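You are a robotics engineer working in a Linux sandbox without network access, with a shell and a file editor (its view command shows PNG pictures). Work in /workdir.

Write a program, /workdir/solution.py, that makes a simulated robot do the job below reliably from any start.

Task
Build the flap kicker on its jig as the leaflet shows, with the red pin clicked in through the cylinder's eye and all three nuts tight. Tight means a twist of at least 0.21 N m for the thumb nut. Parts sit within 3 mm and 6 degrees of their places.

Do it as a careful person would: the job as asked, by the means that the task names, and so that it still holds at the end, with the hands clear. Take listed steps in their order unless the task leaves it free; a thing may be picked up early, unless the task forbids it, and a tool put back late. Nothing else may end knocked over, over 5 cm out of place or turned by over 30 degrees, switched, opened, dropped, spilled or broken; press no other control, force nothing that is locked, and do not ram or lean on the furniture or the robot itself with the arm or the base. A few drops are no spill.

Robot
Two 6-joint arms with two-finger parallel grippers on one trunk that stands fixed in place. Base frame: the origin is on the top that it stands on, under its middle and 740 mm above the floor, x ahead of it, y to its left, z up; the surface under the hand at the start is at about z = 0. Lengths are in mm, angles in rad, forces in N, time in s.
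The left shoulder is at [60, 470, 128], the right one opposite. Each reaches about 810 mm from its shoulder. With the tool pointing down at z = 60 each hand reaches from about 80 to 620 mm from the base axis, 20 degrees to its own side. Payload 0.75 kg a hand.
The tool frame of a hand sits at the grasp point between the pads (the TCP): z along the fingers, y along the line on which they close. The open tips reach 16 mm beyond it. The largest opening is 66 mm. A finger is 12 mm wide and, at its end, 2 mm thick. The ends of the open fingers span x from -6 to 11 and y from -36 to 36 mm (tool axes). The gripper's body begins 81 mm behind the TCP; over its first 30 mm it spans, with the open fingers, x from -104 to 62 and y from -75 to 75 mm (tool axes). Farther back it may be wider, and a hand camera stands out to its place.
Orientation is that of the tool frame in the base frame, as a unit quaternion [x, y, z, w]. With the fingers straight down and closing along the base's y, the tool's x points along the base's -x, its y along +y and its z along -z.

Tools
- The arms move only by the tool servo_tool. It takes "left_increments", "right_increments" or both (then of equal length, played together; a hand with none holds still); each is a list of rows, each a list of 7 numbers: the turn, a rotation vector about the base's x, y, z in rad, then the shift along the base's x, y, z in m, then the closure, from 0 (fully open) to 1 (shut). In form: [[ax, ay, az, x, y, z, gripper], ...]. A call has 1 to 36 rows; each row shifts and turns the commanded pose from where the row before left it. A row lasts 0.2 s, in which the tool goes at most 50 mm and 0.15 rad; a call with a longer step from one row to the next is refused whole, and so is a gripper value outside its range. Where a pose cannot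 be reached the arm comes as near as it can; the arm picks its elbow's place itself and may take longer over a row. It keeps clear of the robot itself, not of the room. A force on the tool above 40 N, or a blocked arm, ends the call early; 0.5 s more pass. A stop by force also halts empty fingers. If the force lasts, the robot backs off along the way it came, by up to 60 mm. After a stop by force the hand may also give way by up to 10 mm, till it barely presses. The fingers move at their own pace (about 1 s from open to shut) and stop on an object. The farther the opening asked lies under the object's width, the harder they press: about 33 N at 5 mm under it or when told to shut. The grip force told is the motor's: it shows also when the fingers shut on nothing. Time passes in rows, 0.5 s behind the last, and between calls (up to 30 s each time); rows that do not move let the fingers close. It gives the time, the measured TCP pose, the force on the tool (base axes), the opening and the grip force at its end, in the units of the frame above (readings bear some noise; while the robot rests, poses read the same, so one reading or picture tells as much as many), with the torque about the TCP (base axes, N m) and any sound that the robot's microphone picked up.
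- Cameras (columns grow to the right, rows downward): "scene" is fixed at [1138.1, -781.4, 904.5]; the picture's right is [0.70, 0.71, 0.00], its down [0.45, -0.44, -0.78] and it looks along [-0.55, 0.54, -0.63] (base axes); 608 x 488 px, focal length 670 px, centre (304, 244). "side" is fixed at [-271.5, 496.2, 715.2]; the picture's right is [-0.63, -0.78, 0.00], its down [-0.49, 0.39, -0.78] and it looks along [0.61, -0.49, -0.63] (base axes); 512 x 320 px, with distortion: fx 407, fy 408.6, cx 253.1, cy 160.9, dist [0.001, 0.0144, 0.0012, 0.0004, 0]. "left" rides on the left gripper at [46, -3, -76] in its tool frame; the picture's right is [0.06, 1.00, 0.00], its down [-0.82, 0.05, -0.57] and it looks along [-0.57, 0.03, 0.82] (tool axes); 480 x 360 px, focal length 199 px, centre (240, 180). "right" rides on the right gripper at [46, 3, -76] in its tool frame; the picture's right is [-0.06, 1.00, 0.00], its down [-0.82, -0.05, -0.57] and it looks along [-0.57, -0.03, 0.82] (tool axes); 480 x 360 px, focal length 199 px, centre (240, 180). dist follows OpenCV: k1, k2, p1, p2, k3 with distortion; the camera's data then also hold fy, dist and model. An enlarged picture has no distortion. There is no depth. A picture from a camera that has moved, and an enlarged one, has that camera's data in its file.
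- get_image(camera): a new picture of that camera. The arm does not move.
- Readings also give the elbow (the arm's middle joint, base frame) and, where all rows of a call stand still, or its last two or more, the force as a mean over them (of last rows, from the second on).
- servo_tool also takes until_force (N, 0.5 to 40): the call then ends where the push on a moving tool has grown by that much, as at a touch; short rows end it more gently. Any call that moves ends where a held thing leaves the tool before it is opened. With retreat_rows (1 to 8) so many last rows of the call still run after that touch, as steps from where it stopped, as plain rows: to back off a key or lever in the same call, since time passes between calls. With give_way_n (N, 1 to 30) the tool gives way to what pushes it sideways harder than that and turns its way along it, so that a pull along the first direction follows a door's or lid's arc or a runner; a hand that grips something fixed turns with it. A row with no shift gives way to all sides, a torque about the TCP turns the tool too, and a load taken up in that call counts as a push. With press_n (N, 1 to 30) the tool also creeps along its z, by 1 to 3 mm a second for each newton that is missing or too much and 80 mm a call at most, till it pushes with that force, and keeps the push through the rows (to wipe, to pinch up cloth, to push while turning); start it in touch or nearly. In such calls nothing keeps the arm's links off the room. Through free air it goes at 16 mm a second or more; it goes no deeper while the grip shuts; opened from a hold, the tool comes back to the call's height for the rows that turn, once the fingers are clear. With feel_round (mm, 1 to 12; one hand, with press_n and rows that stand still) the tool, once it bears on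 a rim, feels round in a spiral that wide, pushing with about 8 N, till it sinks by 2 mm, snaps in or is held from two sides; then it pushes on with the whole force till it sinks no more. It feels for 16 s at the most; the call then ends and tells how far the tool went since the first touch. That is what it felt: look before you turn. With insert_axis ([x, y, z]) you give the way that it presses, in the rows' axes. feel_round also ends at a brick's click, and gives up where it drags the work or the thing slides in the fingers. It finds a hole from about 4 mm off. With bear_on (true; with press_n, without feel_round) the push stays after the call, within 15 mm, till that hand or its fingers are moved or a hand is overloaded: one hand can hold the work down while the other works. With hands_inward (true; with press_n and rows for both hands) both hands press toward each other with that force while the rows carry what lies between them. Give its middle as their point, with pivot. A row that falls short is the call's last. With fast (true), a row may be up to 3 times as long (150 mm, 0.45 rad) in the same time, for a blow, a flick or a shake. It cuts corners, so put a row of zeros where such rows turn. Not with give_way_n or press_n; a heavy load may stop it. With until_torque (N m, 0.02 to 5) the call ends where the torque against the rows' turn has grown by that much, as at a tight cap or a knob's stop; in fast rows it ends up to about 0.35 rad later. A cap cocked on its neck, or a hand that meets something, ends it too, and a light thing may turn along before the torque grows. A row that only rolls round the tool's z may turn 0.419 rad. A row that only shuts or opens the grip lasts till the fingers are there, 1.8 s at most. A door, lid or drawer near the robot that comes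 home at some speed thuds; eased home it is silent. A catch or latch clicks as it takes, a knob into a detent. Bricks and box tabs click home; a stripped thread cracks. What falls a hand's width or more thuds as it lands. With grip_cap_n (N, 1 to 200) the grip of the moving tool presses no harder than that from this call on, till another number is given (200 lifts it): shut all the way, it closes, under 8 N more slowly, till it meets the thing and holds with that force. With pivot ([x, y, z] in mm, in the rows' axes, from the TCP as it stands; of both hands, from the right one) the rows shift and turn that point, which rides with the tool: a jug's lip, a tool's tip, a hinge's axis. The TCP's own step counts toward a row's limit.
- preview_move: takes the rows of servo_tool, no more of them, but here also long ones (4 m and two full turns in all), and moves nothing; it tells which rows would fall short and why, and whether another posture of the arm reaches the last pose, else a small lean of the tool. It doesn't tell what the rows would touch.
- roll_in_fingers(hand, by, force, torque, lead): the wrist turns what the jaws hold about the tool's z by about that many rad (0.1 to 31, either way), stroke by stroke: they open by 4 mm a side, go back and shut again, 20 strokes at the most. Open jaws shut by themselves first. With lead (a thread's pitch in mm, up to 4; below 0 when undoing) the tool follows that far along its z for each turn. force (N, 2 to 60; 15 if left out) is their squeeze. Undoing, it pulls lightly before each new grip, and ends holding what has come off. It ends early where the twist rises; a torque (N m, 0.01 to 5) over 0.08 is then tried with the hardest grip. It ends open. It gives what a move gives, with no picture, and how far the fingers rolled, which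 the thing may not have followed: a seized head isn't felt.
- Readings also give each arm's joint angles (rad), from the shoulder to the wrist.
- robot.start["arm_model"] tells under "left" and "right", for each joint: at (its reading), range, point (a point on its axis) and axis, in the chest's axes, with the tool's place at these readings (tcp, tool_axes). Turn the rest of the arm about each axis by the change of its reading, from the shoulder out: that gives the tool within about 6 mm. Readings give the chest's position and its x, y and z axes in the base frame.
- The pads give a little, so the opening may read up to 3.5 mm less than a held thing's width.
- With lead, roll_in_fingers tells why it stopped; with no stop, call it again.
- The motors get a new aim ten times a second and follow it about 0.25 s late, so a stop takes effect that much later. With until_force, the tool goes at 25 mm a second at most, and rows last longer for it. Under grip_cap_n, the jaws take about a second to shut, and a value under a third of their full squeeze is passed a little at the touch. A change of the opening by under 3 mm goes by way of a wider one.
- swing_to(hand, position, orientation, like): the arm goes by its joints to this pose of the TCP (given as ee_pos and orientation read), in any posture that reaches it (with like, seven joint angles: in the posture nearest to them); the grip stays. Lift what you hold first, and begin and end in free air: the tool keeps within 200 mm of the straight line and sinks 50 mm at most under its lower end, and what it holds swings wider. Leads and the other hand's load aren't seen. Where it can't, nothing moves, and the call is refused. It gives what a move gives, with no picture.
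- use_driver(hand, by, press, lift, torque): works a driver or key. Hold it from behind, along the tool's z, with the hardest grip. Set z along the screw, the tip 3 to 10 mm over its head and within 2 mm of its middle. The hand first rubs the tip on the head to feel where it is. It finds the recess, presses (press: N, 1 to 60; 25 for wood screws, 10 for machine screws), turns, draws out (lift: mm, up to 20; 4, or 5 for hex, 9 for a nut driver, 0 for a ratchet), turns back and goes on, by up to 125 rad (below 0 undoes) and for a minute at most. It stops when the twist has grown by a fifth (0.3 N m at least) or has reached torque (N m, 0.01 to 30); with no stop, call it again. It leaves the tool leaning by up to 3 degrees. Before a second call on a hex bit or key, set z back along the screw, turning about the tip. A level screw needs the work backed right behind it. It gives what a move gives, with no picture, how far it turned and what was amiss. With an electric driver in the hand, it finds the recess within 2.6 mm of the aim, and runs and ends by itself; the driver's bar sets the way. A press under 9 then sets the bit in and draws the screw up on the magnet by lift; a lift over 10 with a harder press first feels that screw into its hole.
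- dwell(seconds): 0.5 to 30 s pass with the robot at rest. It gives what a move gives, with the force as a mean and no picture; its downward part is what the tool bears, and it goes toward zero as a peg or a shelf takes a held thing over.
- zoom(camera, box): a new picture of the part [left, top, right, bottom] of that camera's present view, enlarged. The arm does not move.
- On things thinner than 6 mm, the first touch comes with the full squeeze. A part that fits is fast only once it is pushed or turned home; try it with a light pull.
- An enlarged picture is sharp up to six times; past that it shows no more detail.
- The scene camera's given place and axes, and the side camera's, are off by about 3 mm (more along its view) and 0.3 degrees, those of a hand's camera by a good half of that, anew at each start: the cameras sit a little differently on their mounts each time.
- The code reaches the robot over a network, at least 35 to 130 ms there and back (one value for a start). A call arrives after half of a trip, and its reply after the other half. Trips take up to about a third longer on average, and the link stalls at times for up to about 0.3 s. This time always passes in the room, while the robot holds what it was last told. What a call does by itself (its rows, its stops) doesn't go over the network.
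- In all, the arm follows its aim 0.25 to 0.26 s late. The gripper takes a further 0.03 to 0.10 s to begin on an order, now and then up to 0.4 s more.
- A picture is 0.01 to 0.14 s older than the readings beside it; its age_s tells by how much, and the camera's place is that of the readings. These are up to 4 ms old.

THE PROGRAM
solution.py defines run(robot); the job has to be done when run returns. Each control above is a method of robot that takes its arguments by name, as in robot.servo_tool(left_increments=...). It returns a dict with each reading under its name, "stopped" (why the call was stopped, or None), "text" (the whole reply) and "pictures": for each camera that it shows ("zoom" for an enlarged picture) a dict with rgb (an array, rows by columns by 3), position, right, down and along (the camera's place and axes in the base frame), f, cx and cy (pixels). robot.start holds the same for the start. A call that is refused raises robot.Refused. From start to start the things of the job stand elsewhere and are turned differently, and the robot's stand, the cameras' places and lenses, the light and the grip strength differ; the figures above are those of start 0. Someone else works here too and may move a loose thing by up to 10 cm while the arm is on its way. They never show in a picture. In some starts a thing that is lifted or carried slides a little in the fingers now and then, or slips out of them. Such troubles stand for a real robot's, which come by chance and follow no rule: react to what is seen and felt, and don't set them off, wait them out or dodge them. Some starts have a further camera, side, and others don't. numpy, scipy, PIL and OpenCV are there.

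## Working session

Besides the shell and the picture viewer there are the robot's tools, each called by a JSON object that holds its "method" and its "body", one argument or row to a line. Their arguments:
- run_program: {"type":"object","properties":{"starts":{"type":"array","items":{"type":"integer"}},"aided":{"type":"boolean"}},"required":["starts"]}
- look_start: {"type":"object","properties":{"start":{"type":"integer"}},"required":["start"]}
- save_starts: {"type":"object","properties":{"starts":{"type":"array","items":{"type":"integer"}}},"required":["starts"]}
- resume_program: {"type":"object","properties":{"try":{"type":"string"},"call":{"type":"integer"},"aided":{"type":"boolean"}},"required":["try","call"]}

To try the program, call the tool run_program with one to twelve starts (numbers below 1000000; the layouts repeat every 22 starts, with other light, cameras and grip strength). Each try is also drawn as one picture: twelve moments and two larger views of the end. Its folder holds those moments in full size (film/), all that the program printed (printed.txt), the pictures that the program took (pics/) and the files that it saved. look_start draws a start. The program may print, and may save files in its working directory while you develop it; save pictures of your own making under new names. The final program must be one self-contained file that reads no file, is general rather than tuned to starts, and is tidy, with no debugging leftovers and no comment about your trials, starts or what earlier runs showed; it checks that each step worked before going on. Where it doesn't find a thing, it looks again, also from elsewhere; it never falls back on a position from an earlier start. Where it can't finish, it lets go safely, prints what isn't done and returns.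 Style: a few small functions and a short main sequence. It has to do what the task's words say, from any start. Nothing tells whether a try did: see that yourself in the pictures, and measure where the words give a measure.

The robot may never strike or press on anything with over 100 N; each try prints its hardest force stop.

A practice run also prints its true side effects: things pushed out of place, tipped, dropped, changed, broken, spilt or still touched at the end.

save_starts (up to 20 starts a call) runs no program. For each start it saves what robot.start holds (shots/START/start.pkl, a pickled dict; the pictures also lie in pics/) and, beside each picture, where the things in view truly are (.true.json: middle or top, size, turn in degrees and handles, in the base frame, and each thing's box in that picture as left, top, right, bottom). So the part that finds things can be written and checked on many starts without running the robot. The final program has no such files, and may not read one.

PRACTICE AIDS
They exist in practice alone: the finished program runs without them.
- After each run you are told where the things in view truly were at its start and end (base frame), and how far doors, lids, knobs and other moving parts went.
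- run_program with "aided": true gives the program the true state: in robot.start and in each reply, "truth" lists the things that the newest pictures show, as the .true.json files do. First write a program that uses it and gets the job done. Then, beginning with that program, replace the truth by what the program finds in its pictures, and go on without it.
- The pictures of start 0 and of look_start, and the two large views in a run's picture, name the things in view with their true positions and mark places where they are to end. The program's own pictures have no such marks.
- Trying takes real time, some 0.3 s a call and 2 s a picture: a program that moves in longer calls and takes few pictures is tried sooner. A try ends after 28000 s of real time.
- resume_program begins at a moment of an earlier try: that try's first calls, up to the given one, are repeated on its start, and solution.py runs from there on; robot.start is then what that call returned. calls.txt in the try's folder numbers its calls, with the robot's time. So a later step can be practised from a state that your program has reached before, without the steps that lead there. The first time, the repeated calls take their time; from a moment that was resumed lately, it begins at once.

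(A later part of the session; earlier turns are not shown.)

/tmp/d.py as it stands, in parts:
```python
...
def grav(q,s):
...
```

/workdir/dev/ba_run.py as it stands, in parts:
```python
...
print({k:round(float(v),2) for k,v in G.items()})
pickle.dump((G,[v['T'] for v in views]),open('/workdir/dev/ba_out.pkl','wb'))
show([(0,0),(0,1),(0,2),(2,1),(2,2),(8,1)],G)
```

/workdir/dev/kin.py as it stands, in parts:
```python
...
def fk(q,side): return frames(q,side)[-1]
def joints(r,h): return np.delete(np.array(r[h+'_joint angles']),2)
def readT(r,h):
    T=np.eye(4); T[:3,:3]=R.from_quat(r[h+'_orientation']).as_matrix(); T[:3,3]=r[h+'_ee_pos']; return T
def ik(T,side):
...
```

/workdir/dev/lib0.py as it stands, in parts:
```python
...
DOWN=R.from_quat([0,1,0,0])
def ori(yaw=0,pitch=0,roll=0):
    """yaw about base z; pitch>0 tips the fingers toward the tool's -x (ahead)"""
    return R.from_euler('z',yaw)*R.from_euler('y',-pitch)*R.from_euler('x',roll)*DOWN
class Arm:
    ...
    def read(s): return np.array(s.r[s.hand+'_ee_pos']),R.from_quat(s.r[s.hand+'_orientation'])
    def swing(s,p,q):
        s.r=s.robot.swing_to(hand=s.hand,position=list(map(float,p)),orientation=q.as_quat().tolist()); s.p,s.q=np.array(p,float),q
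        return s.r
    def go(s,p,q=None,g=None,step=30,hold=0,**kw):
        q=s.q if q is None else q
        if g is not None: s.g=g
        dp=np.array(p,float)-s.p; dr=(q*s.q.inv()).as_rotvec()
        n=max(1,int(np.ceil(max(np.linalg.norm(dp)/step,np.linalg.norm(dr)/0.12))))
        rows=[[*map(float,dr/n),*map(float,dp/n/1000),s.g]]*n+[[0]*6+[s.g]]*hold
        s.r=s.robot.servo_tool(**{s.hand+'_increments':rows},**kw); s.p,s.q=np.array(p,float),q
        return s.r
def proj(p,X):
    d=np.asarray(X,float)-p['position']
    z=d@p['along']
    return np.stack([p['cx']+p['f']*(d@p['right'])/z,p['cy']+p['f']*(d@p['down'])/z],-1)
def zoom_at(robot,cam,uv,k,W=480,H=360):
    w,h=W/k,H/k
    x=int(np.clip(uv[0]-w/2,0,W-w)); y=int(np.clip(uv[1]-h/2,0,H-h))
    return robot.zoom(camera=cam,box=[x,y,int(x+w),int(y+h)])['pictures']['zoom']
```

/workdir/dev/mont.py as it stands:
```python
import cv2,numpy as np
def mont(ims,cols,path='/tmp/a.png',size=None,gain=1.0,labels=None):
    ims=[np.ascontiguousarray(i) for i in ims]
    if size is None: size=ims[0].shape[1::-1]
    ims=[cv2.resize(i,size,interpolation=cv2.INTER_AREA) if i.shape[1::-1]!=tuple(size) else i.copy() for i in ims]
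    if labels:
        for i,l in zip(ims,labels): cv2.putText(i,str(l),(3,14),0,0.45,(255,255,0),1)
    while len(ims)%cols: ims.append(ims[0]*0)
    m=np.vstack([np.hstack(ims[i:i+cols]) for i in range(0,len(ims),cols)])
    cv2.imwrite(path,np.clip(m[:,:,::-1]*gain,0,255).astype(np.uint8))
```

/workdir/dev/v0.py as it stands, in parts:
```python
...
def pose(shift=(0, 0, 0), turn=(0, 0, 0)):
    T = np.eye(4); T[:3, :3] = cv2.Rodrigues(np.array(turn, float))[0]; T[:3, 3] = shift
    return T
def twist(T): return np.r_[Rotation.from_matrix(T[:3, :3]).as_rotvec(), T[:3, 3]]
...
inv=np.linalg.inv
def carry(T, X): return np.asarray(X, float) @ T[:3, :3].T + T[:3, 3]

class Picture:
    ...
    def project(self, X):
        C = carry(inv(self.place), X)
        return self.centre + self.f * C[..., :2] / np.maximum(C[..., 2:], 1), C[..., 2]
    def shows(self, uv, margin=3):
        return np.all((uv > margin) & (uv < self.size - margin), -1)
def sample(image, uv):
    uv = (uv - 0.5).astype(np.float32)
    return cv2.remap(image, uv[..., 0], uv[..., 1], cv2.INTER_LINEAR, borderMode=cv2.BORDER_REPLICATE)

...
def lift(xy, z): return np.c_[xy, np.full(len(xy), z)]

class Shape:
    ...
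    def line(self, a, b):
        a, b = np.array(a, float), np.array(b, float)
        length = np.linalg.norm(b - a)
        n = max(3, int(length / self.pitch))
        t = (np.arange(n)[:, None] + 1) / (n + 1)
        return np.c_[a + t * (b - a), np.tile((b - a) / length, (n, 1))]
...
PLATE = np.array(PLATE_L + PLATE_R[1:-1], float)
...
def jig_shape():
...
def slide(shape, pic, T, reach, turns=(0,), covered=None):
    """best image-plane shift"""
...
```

```bash
cd /workdir
cat > /tmp/f.py <<'E'
import sys; sys.path.insert(0,'/workdir/dev'); sys.path.insert(0,'/tmp')
from v0 import *; from kin import *; from mont import mont
import pickle
np.set_printoptions(precision=2,suppress=True,linewidth=200)
S={'left':1,'right':-1}
exec(open('/tmp/d.py').read().split("def grav")[1].split("def run")[0].join(["def grav",""]))
fixed,log,moves=pickle.load(open('/workdir/runs/009_start0/log.pkl','rb'))
for h in S:
    M=[m for m in moves if m[0]==h]
    qc=np.array([ik(m[1],S[h]) for m in M]); q=np.array([joints(m[2],h) for m in M]); e=(qc-q)*1000
    g=np.array([grav(x,S[h]) for x in q])
    dq=np.r_[np.zeros((1,6)),np.diff(qc,axis=0)]
    print(h)
    for j in range(6):
        k=np.abs(dq[:,j])>0.04; s=np.sign(dq[k,j])
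        A=np.c_[np.ones(k.sum()),s,g[k,j],s*np.abs(g[k,j])]
        c=np.linalg.lstsq(A,e[k,j],rcond=None)[0]; c2=np.linalg.lstsq(A[:,:2],e[k,j],rcond=None)[0]
        k2=np.roll(k,1)&(np.abs(dq[:,j])<1e-9); s2=np.sign(np.roll(dq[:,j],1))[k2]
        print(j,k.sum(),'c',c,'res',np.std(e[k,j]-A@c).round(2),'simple',c2,np.std(e[k,j]-A[:,:2]@c2).round(2),'g',g[k,j].min().round(2),g[k,j].max().round(2),'after dwell +',e[k2,j][s2>0].mean().round(1),e[k2,j][s2>0].std().round(1),'-',e[k2,j][s2<0].mean().round(1),e[k2,j][s2<0].std().round(1))
    if h=='right':
        for i in range(20,44): print((dq[i]*1000).round(0),e[i].round(1),np.array(M[i][2][h+'_contact_force']))
ims=[]
for i in range(8):
    d=pickle.load(open(f'/workdir/shots/{i}/start.pkl','rb'))
    print(i,[np.r_[np.degrees((t:=twist(inv(readT(d,h))@Picture(d['pictures'][h]).place))[:3]),t[3:]] for h in S])
    ims+=[d['pictures'][h]['rgb'][115:195,150:330] for h in S]
mont(ims,4,size=(360,160))
E
python3 /tmp/f.py
```

```text
left
0 23 c [0.38 3.81 0.   0.  ] res 3.52 simple [0.38 3.81] 3.52 g 0.0 0.0 after dwell + 4.0 3.9 - -3.2 2.5
1 23 c [ 6.86 22.39 -3.14 -1.77] res 7.55 simple [-14.92   8.79] 8.29 g 4.92 8.45 after dwell + -6.7 7.7 - -22.6 8.7
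2 52 c [216.32  -9.92 -66.03   5.93] res 11.86 simple [-14.08  10.  ] 13.29 g 3.29 3.68 after dwell + -5.9 10.6 - -23.8 13.9
3 19 c [-2.38  3.08 -4.18 23.62] res 2.88 simple [-2.4   5.75] 3.42 g -0.22 0.24 after dwell + 1.6 2.7 - -5.2 2.9
4 42 c [-0.33  3.48 27.6   4.82] res 6.76 simple [0.91 2.78] 7.06 g -0.16 0.28 after dwell + 3.3 6.3 - -0.1 6.0
5 26 c [ 2.14  9.03 -0.    0.  ] res 3.46 simple [2.14 9.03] 3.46 g -0.0 0.0 after dwell + 9.3 3.5 - -4.8 2.9
right
0 26 c [3.23 3.34 0.   0.  ] res 3.61 simple [3.23 3.34] 3.61 g 0.0 0.0 after dwell + 5.8 2.1 - -0.1 4.2
1 34 c [-4.39  4.51 -1.32  1.06] res 8.45 simple [-11.56   9.92] 9.03 g 2.52 8.61 after dwell + -4.0 7.3 - -18.2 7.6
2 57 c [-73.01 -29.93  15.66  12.09] res 14.68 simple [-19.39  11.56] 14.79 g 3.21 3.62 after dwell + -10.8 13.3 - -27.7 16.1
3 22 c [ -0.57   2.05 -22.18   6.88] res 3.87 simple [-0.86  4.61] 4.77 g -0.24 0.24 after dwell + 2.5 3.6 - -3.9 5.1
4 46 c [ 5.06  0.87 12.52 34.3 ] res 7.39 simple [4.55 3.87] 7.7 g -0.15 0.24 after dwell + 6.7 7.2 - 2.5 7.7
5 29 c [ 5.13  5.91 -0.    0.  ] res 5.39 simple [5.13 5.91] 5.39 g -0.0 0.0 after dwell + 8.5 5.0 - -0.3 5.1
[  -60.  -446.   525.    83.  -196. -1824.] [  0.5 -28.9   1.9   4.6  -0.6  -5.1] [5.8 5.5 3.3]
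[0. 0. 0. 0. 0. 0.] [  0.5 -24.9  -3.1   4.6   1.4  -1.1] [5.1 4.3 2.4]
[  0.   4. -55.   0.  48.  17.] [  0.5 -21.  -24.9   4.7   5.5   8.8] [-0.7 -0.9 -4.2]
[  0.  -4.  55.  -0. -48. -17.] [  0.5 -24.9   4.9   4.6  -4.6  -1.1] [5.  3.8 2.4]
[0. 0. 0. 0. 0. 0.] [  0.5 -23.9   3.9   4.6  -2.6  -1.1] [4.5 4.2 2.8]
[  0.  -1.  52.   1. -47. -17.] [  0.5 -25.1   0.4   6.2  -3.   -2.8] [6.2 4.8 2.8]
[  0.   1. -52.  -1.  47.  17.] [  0.5 -23.9 -19.1   4.6   1.4  10.9] [-0.6  0.2 -5. ]
[0. 0. 0. 0. 0. 0.] [  0.5 -23.9 -17.1   4.6   1.4  10.9] [-0.2 -0.5 -4.5]
[-24.  41. -51.   1.  17. -20.] [ -0.5  -8.7 -10.6   6.   -4.9  -3.6] [-6.5 -3.5 -3.9]
[ 24. -41.  51.  -1. -17.  20.] [  7.5 -24.9   1.9   4.6  -4.6   6.9] [6.5 4.1 3.2]
[0. 0. 0. 0. 0. 0.] [  7.5 -24.9  -0.1   4.6  -4.6   6.9] [5.4 3.2 2.3]
[ 26. -40.  47.  -2. -15.  22.] [  9.1 -26.9   7.3   2.9  -7.    7.6] [5.4 4.2 3.1]
[-26.  40. -47.   2.  15. -22.] [ -1.5  -3.9 -17.1   4.6  -0.6  -3.1] [-5.2 -2.9 -4.3]
[0. 0. 0. 0. 0. 0.] [ -1.5  -5.9 -16.1   4.6  -2.6  -3.1] [-5.4 -2.9 -3.3]
[ 21. -10.   7.  -8.   8.  32.] [ 12.5 -16.1  -9.4  -2.8  -4.5   7.9] [ 2.1 -0.1 -0.5]
[ 12. -16.  20.  -8. -15. -12.] [ 13.  -22.1   0.9  -1.7  -9.7  -1.6] [6.5 4.4 2.7]
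[ 807.  177. -192. -720. -147. 2096.] [  7.4  -9.2 -17.3 -12.3   5.2  13.2] [-0.2 -7.3 -3.4]
[0. 0. 0. 0. 0. 0.] [  7.4 -11.2 -13.3 -11.3   4.2  11.2] [-0.9 -6.6 -2.9]
[ 2.  7. -9. -6. -3. -4.] [  9.3  -8.9 -15.6 -11.8  -1.2   6.7] [-0.2 -8.4 -4.8]
[-15.   0.   9.  -4. -10.  -4.] [  4.5 -11.8  -4.7 -10.5  -4.6   9.4] [-0.8 -3.9  0.1]
[-33. 119.  96.  50. -23. 286.] [ -0.8  -0.2 -19.2  -0.7  12.9   4.5] [-0.5 -0.6  2.4]
[0. 0. 0. 0. 0. 0.] [ -0.8  -3.2 -19.2  -0.7  10.9   2.5] [ 0.1 -2.   1.4]
[  4.  13. -35.   6.  27.   8.] [  3.3  -2.4 -33.6   1.   10.3   5.3] [-0.6 -8.3 -2.5]
[  3. -12.  17. -22. -21.  12.] [  6.2 -14.5 -15.5 -10.5   5.2  11.8] [-0.2  1.   0.5]
0 [array([-28.09, -26.45,  83.63,  45.75,  -2.2 , -76.02]), array([-26.95, -28.47,  90.27,  47.44,   1.52, -75.18])]
1 [array([-28.04, -26.57,  83.56,  46.8 ,  -2.  , -76.  ]), array([-26.78, -28.7 ,  90.18,  45.66,   1.86, -75.81])]
2 [array([-28.11, -26.46,  83.51,  46.5 ,  -1.86, -75.8 ]), array([-26.88, -28.48,  90.17,  46.49,   1.77, -75.38])]
3 [array([-27.98, -26.53,  83.58,  47.45,  -2.76, -75.99]), array([-26.85, -28.68,  90.18,  44.69,   2.69, -75.45])]
4 [array([-28.18, -26.42,  83.58,  46.21,  -2.07, -75.9 ]), array([-27.  , -28.48,  90.28,  46.34,   1.75, -75.49])]
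5 [array([-28.12, -26.46,  83.57,  46.54,  -3.65, -76.12]), array([-26.9 , -28.5 ,  90.13,  46.33,   4.05, -75.73])]
6 [array([-28.02, -26.38,  83.58,  46.42,  -3.63, -76.11]), array([-26.84, -28.46,  90.07,  46.67,   4.05, -75.64])]
7 [array([-28.08, -26.45,  83.61,  46.84,  -3.24, -76.03]), array([-26.89, -28.46,  90.27,  45.49,   3.15, -75.82])]
```

View /tmp/a.png

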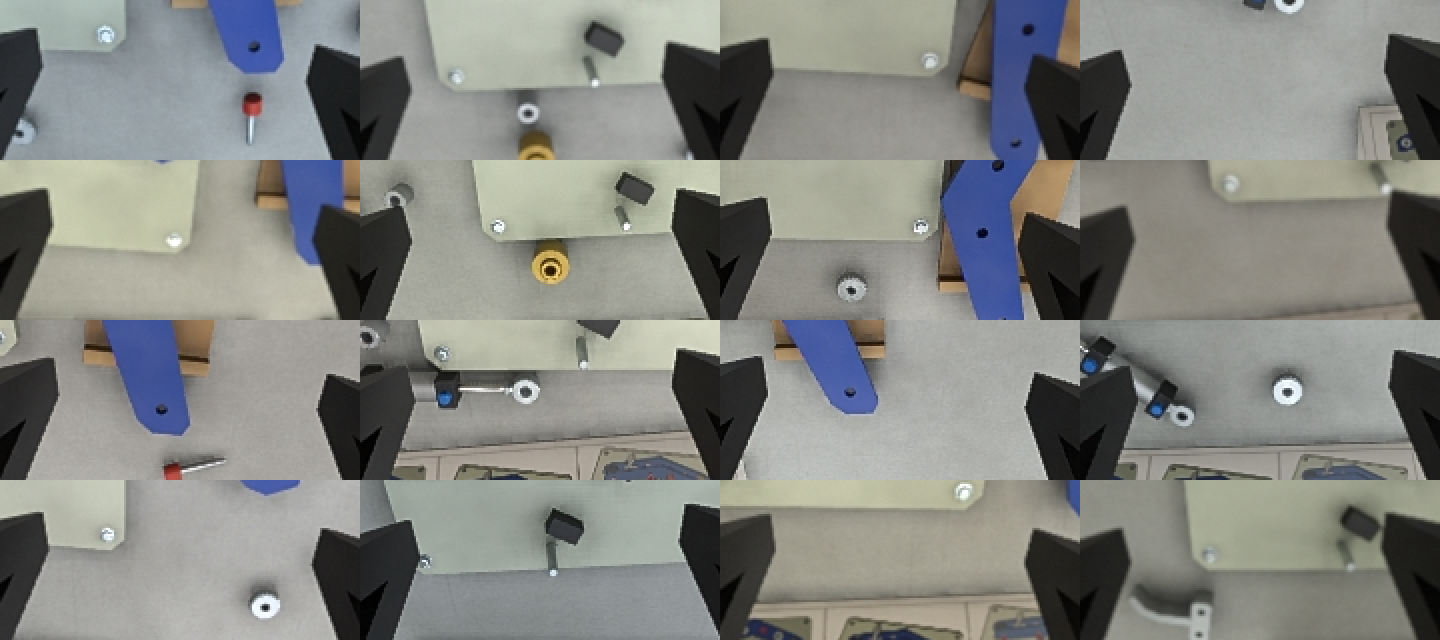

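```bash
cd /workdir
cat > /tmp/g.py <<'E'
import sys; sys.path.insert(0,'/workdir/dev')
from v0 import *; from mont import mont
import pickle,json,glob
np.set_printoptions(precision=1,suppress=True,linewidth=200)
JIG=jig_shape()
xs=np.arange(50,600,2.);ys=np.arange(-400,400,2.)
X=np.stack([*np.meshgrid(xs,ys,indexing='ij'),np.full((len(xs),len(ys)),28.)],-1)
res={}
for i in range(20):
    d=pickle.load(open(f'/workdir/shots/{i}/start.pkl','rb'))
    acc=np.zeros(X.shape[:2],np.float32); pics={k:Picture(v) for k,v in d['pictures'].items()}
    for k,p in pics.items():
        uv,z=p.project(X); b=sample(p.blue,uv); l=sample(p.tone,uv).max(-1)
        acc+=np.where(p.shows(uv)&(l>150),np.where(b>60,1,-1),0)*(1 if k in('scene','side') else .3)
    best=(-1e9,)
    for a in range(-30,31,2):
        t=np.zeros((200,200),np.float32); P=carry(pose(turn=(0,0,np.radians(a))),lift(PLATE,0))[:,:2]/2+100
        cv2.fillPoly(t,[P[:,::-1].round().astype(np.int32)],1); t=t-0.7*(cv2.dilate(t,np.ones((15,15)))-t)
        s=cv2.filter2D(acc,-1,t,borderType=cv2.BORDER_CONSTANT); j=np.unravel_index(s.argmax(),s.shape)
        if s.max()>best[0]: best=(s.max(),xs[j[0]],ys[j[1]],a)
    J=pose([best[1],best[2],0],(0,0,np.radians(best[3]))); res[i]=J
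    pts=dict(big=(52,122),A=(32,76),pin=(13,30),knee=(0,0),B=(10,-28),d=(27,-76),C=(45,-126),cyl=(97,-14))
    print(i,best[1:],' R:',' '.join(f"{k} {np.linalg.norm(carry(J,[*v,0])[:2]-[60,-470]):.0f}" for k,v in pts.items()),' L:',' '.join(f"{k} {np.linalg.norm(carry(J,[*v,0])[:2]-[60,470]):.0f}" for k,v in pts.items()))
pickle.dump(res,open('/workdir/dev/jigs.pkl','wb'))
E
python3 /tmp/g.py | sed 's/np.float64//g'
```

```text
0 ((250.0), (-52.0), 2)  R: big 592 A 541 pin 492 knee 459 B 439 d 407 C 379 cyl 499  L: big 464 A 496 pin 531 knee 556 B 585 d 636 C 689 cyl 605
1 ((202.0), (-100.0), 0)  R: big 529 A 479 pin 429 knee 396 B 374 d 339 C 307 cyl 429  L: big 488 A 524 pin 562 knee 587 B 617 d 668 C 721 cyl 631
2 ((260.0), (-60.0), 0)  R: big 589 A 539 pin 489 knee 456 B 436 d 404 C 375 cyl 495  L: big 480 A 510 pin 543 knee 566 B 596 d 647 C 700 cyl 620
3 ((260.0), (50.0), 0)  R: big 690 A 640 pin 590 knee 557 B 535 d 499 C 464 cyl 587  L: big 390 A 415 pin 444 knee 465 B 495 d 545 C 598 cyl 526
4 ((244.0), (-44.0), -2)  R: big 597 A 546 pin 497 knee 464 B 442 d 407 C 374 cyl 496  L: big 461 A 491 pin 523 knee 546 B 576 d 627 C 680 cyl 601
5 ((200.0), (-100.0), 0)  R: big 528 A 478 pin 428 knee 396 B 373 d 338 C 306 cyl 428  L: big 487 A 523 pin 561 knee 587 B 617 d 667 C 720 cyl 630
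6 ((254.0), (54.0), -2)  R: big 691 A 641 pin 591 knee 559 B 536 d 498 C 461 cyl 584  L: big 388 A 411 pin 439 knee 459 B 489 d 539 C 592 cyl 522
7 ((258.0), (-52.0), 0)  R: big 595 A 545 pin 495 knee 463 B 442 d 409 C 380 cyl 500  L: big 472 A 502 pin 535 knee 558 B 588 d 639 C 692 cyl 612
8 ((258.0), (-48.0), 0)  R: big 599 A 549 pin 499 knee 466 B 446 d 413 C 383 cyl 503  L: big 468 A 498 pin 532 knee 555 B 584 d 635 C 688 cyl 608
9 ((256.0), (-52.0), 0)  R: big 594 A 544 pin 494 knee 462 B 441 d 408 C 379 cyl 499  L: big 471 A 501 pin 535 knee 558 B 587 d 638 C 691 cyl 611
10 ((258.0), (46.0), 0)  R: big 685 A 635 pin 585 knee 553 B 530 d 494 C 460 cyl 582  L: big 392 A 417 pin 447 knee 468 B 498 d 548 C 601 cyl 528
11 ((256.0), (50.0), 0)  R: big 688 A 638 pin 588 knee 556 B 533 d 497 C 462 cyl 585  L: big 388 A 413 pin 442 knee 463 B 493 d 544 C 597 cyl 524
12 ((248.0), (52.0), -2)  R: big 687 A 637 pin 587 knee 555 B 532 d 493 C 456 cyl 579  L: big 385 A 409 pin 438 knee 458 B 488 d 539 C 591 cyl 520
13 ((258.0), (-56.0), 0)  R: big 591 A 541 pin 492 knee 459 B 438 d 406 C 377 cyl 497  L: big 475 A 505 pin 539 knee 562 B 592 d 643 C 696 cyl 615
14 ((260.0), (-60.0), 4)  R: big 588 A 538 pin 489 knee 456 B 438 d 409 C 383 cyl 501  L: big 472 A 506 pin 542 knee 566 B 596 d 647 C 700 cyl 614
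15 ((252.0), (-56.0), 0)  R: big 589 A 539 pin 489 knee 456 B 436 d 403 C 373 cyl 493  L: big 472 A 503 pin 537 knee 560 B 590 d 641 C 694 cyl 612
16 ((200.0), (-100.0), -2)  R: big 528 A 478 pin 428 knee 396 B 373 d 336 C 302 cyl 425  L: big 491 A 525 pin 562 knee 587 B 617 d 667 C 720 cyl 633
17 ((254.0), (-54.0), 0)  R: big 592 A 541 pin 492 knee 459 B 438 d 406 C 376 cyl 496  L: big 471 A 502 pin 536 knee 559 B 588 d 639 C 693 cyl 612
18 ((252.0), (-154.0), 0)  R: big 501 A 451 pin 402 knee 370 B 352 d 325 C 304 cyl 418  L: big 558 A 592 pin 628 knee 653 B 683 d 733 C 787 cyl 700
19 ((258.0), (48.0), 0)  R: big 687 A 637 pin 587 knee 555 B 532 d 496 C 461 cyl 584  L: big 391 A 415 pin 445 knee 466 B 496 d 546 C 599 cyl 526
```

```bash
cd /workdir
cat > solution.py <<'E'
import sys; sys.path.insert(0,'/workdir/dev')
from lib0 import *
from kin import *
def run(robot):
    L,a=Arm(robot,'left'),Arm(robot,'right')
    sc=robot.start['pictures']['scene']; log=[]
    p=np.array([400,-300,200.]); v=p-sc['position']; yaw=np.arctan2(v[1],v[0]); el=np.arcsin(-v[2]/np.linalg.norm(v))
    base=R.from_euler('z',yaw)*R.from_euler('y',el)
    for k,(y,g) in enumerate(((np.pi,0),(-np.pi/2,0),(-np.pi/2,0.7))):
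        q=base*R.from_euler('z',y)*DOWN
        if k<2: a.swing(p,q)
        r=a.go(p,q,g=g,hold=8)
        log.append((r,zoom_at(robot,'scene',proj(sc,p+q.apply([0,0,-80])),3.5,608,488),zoom_at(robot,'scene',proj(sc,p+q.apply([0,0,-25])),6,608,488)))
    a.swing([350,-300,200],ori(0.5,0))
    own=[]
    for g in (0,0.25,0.5,0.75,1):
        r=a.go(a.p,g=g,hold=8); print(g,r['right_gripper_width'],r['right_grasp_force'])
        f=robot.get_image(camera='right'); print(list(f))
        own.append((r,f['pictures']['right'],zoom_at(robot,'right',[240,170],2.5)))
    pickle.dump((log,own),open('log.pkl','wb'))
E
python3 - <<'E'
import sys; sys.path.insert(0,'/workdir/dev')
from mont import *
import pickle
fixed,log,moves=pickle.load(open('/workdir/runs/009_start0/log.pkl','rb'))
ims=[]
for n in ('cyl','finger','pin','nut2'):
    for c in ('scene','side'):
        im=fixed[c,n]['rgb']; h,w=im.shape[:2]; k=1 if n=='cyl' else 2 if n!='nut2' else 4
        if c=='scene' and n=='cyl': ims.append(im[:,60:548]); continue
        r=160//k if c=='side' else 200//k
        ims.append(im[h//2-r:h//2+r,w//2-r:w//2+r])
mont(ims,4,size=(400,400),gain=1.2)
E
```

```text
(no output)
```

{"method": "run_program", "body": {
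  "starts": [0]
}}

```text
start 0: the program ran to its end; ended at 27 s after 27 calls; force stops 0; side effects: none; picture: runs/010_start0/film.png
truly, at the start (base frame, mm): spacer sleeve middle [448.0, -145.0, 13.0], turned 173.0 degrees; spacer sleeve middle [135.0, -118.0, 13.0], turned -51.0 degrees; pivot bush middle [495.0, -140.0, 20.0], turned 172.0 degrees; flap finger middle [128.0, -6.0, 13.0], turned -96.0 degrees; nose roller middle [146.0, -204.0, 12.0], turned 41.0 degrees; air cylinder middle [514.0, -401.0, 18.0], turned 169.0 degrees; cheek plate middle [291.0, 195.0, 22.0], turned 4.0 degrees; lock pin middle [502.0, 240.0, 7.0], turned -80.0 degrees; thumb nut middle [511.0, 24.0, 9.0], turned 174.0 degrees; thumb nut middle [398.0, 325.0, 9.0], turned -69.0 degrees; thumb nut middle [315.0, 300.0, 9.0], turned -60.0 degrees; plywood rest middle [290.0, 198.0, 9.0], turned -86.0 degrees; pin block middle [250.0, 335.0, 17.0], turned -90.0 degrees; leaflet middle [681.0, -7.0, 133.0], turned -89.0 degrees
truly, at the end (base frame, mm): spacer sleeve middle [448.0, -145.0, 13.0], turned 173.0 degrees; spacer sleeve middle [135.0, -118.0, 13.0], turned -51.0 degrees; pivot bush middle [495.0, -140.0, 20.0], turned 172.0 degrees; flap finger middle [128.0, -6.0, 13.0], turned -96.0 degrees; nose roller middle [146.0, -204.0, 12.0], turned 41.0 degrees; air cylinder middle [514.0, -401.0, 18.0], turned 169.0 degrees; cheek plate middle [291.0, 195.0, 22.0], turned 4.0 degrees; lock pin middle [502.0, 240.0, 7.0], turned -80.0 degrees; thumb nut middle [511.0, 24.0, 9.0], turned 174.0 degrees; thumb nut middle [398.0, 325.0, 9.0], turned -69.0 degrees; thumb nut middle [315.0, 300.0, 9.0], turned -60.0 degrees; plywood rest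 middle [290.0, 198.0, 9.0], turned -86.0 degrees; pin block middle [250.0, 335.0, 17.0], turned -90.0 degrees; leaflet middle [681.0, -7.0, 133.0], turned -89.0 degrees
0 66.0 0.1
['stopped', 'text', 'taken', 'pictures']
0.25 50.0 0.1
['stopped', 'text', 'taken', 'pictures']
0.5 32.8 0.1
['stopped', 'text', 'taken', 'pictures']
0.75 16.8 0.1
['stopped', 'text', 'taken', 'pictures']
1 0.1 26.0
['stopped', 'text', 'taken', 'pictures']
```

View /tmp/a.png

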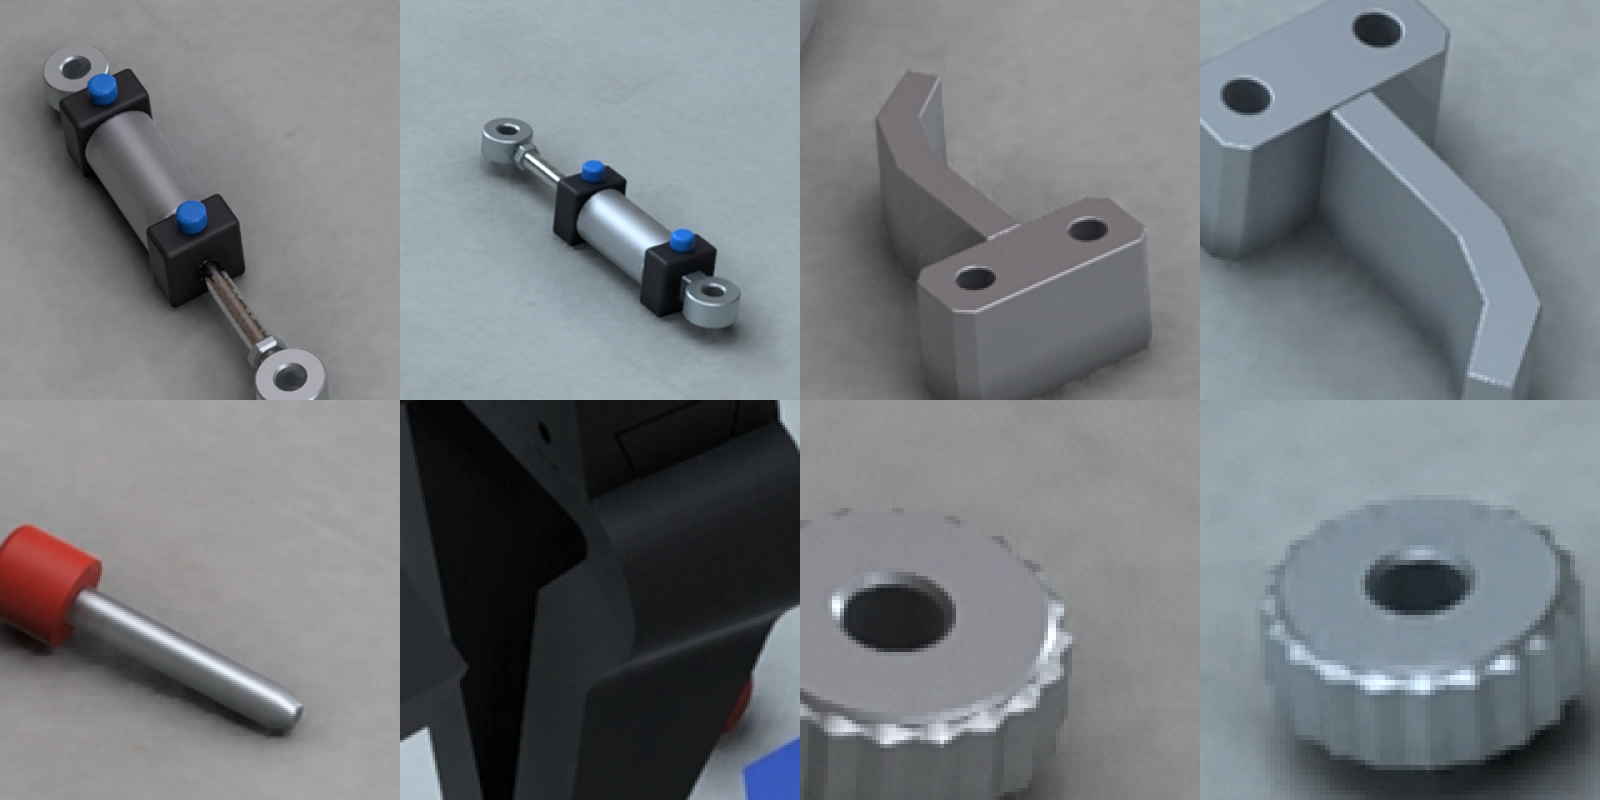

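```bash
cd /workdir; python3 - <<'E'
import sys; sys.path.insert(0,'/workdir/dev')
from v0 import *; from kin import *; from mont import mont
import pickle
log,own=pickle.load(open('/workdir/runs/010_start0/log.pkl','rb'))
G,Ts=pickle.load(open('/workdir/dev/ba_out.pkl','rb'))
J=pose([255,-50,0]); SC=J@Ts[0]
off=np.radians([-0.09,0.17,-0.53,2.58,-2,-2.27])
ims=[]
for k,(r,z1,z2) in enumerate(log):
    T=fk(ik(readT(r,'right'),-1)+off,-1); s=3.
    a=np.arange(-120,120,1/s); b=np.arange(-170,30,1/s); A,B=np.meshgrid(a,b)
    X=np.stack([A*0,A,B],-1) if k==0 else np.stack([A,A*0,B],-1)
    im=np.zeros(X.shape,np.uint8)
    for z in (z1,z2):
        p=Picture(z,SC); uv,_=p.project(carry(T,X)); m=p.shows(uv); im[m]=sample(p.rgb,uv)[m]
    im=(255*(im/255.)**0.5).astype(np.uint8)
    for v in range(-120,120,20): cv2.line(im,(int((v+120)*s),0),(int((v+120)*s),600),(255,0,0) if v==0 else (200,150,0),1); cv2.putText(im,str(v),(int((v+120)*s)+2,595),0,.4,(255,0,0))
    for v in range(-160,30,20): cv2.line(im,(0,int((v+170)*s)),(720,int((v+170)*s)),(255,0,0) if v==0 else (200,150,0),1); cv2.putText(im,str(v),(2,int((v+170)*s)-2),0,.4,(255,0,0))
    ims.append(im)
mont(ims[:2],2)
mont([(255*(o[2]['rgb']/255.)**0.55).astype(np.uint8) for o in own]+[(255*(own[3][1]['rgb']/255.)**0.55).astype(np.uint8)],3,'/tmp/b.png')
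print(own[0][2]['cx'],own[0][2]['cy'],own[0][2]['f'])
E
```

```text
240.0 205.0 496.5
```

View /tmp/a.png

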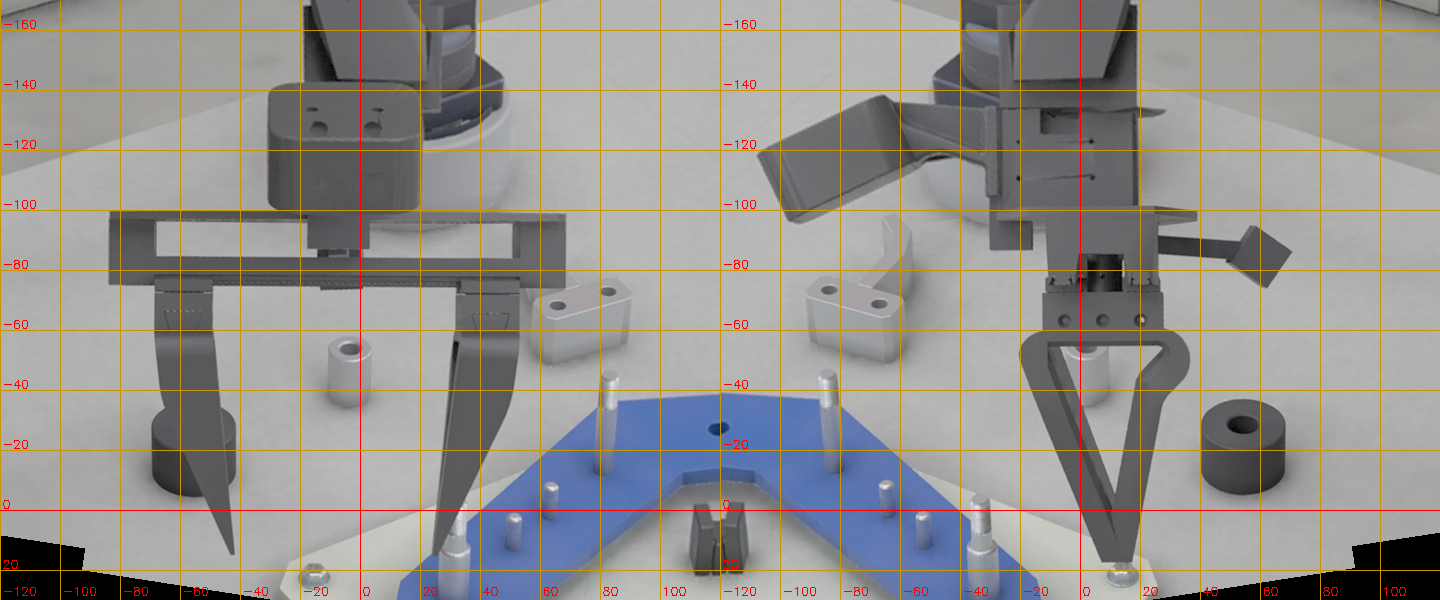

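View /tmp/b.png

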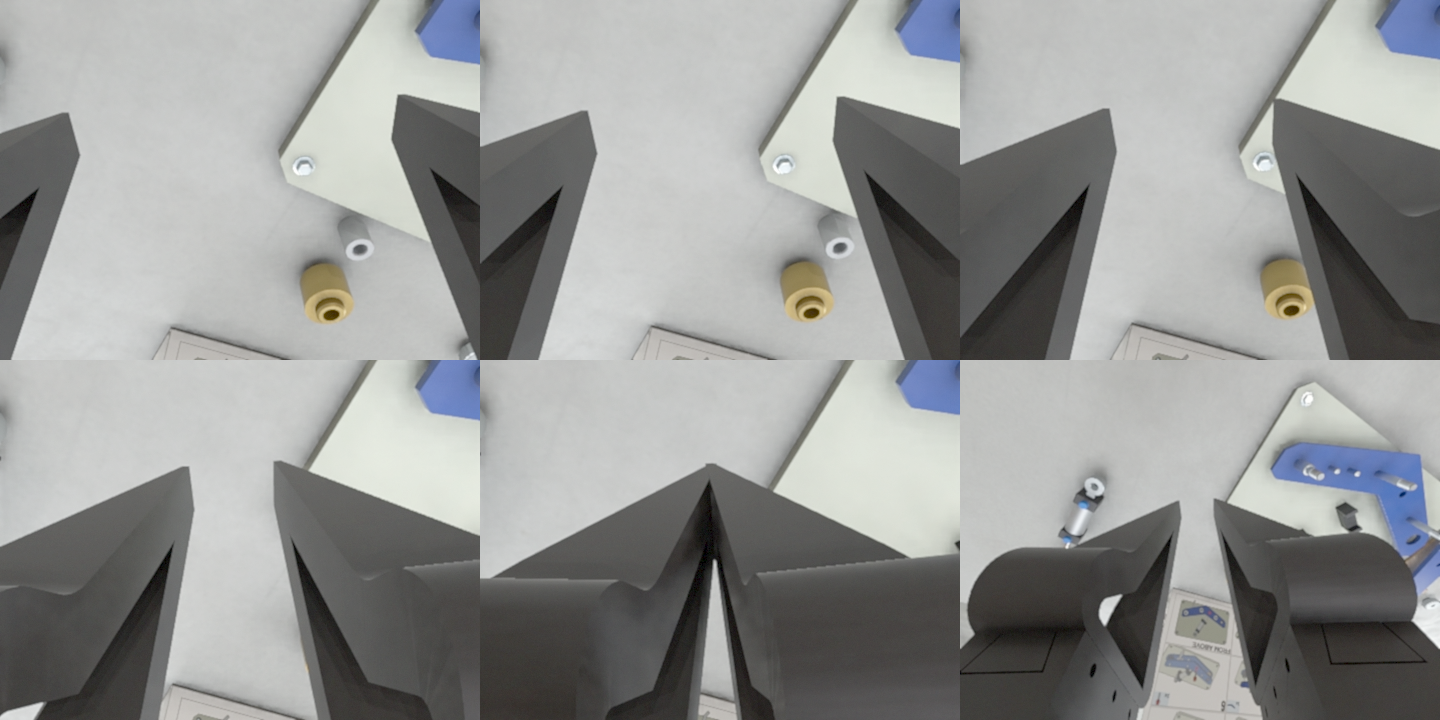

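```bash
cd /workdir; ls; ls runs dev; wc -l dev/*.py
```

```text
dev
pics
runs
shots
solution.py
start0
dev:
__pycache__
ba.py
ba_init.py
ba_out.pkl
ba_pts.py
ba_run.py
geo.py
jigs.pkl
kin.py
leaflet_mosaic.png
lib0.py
mont.py
v0.py

runs:
002_start0
003_start0
004_start0
005_start0
006_start0
007_start0
008_start0
009_start0
010_start0
   40 dev/ba.py
   52 dev/ba_init.py
   23 dev/ba_pts.py
   34 dev/ba_run.py
   56 dev/geo.py
   28 dev/kin.py
   30 dev/lib0.py
   10 dev/mont.py
  185 dev/v0.py
  458 total
```

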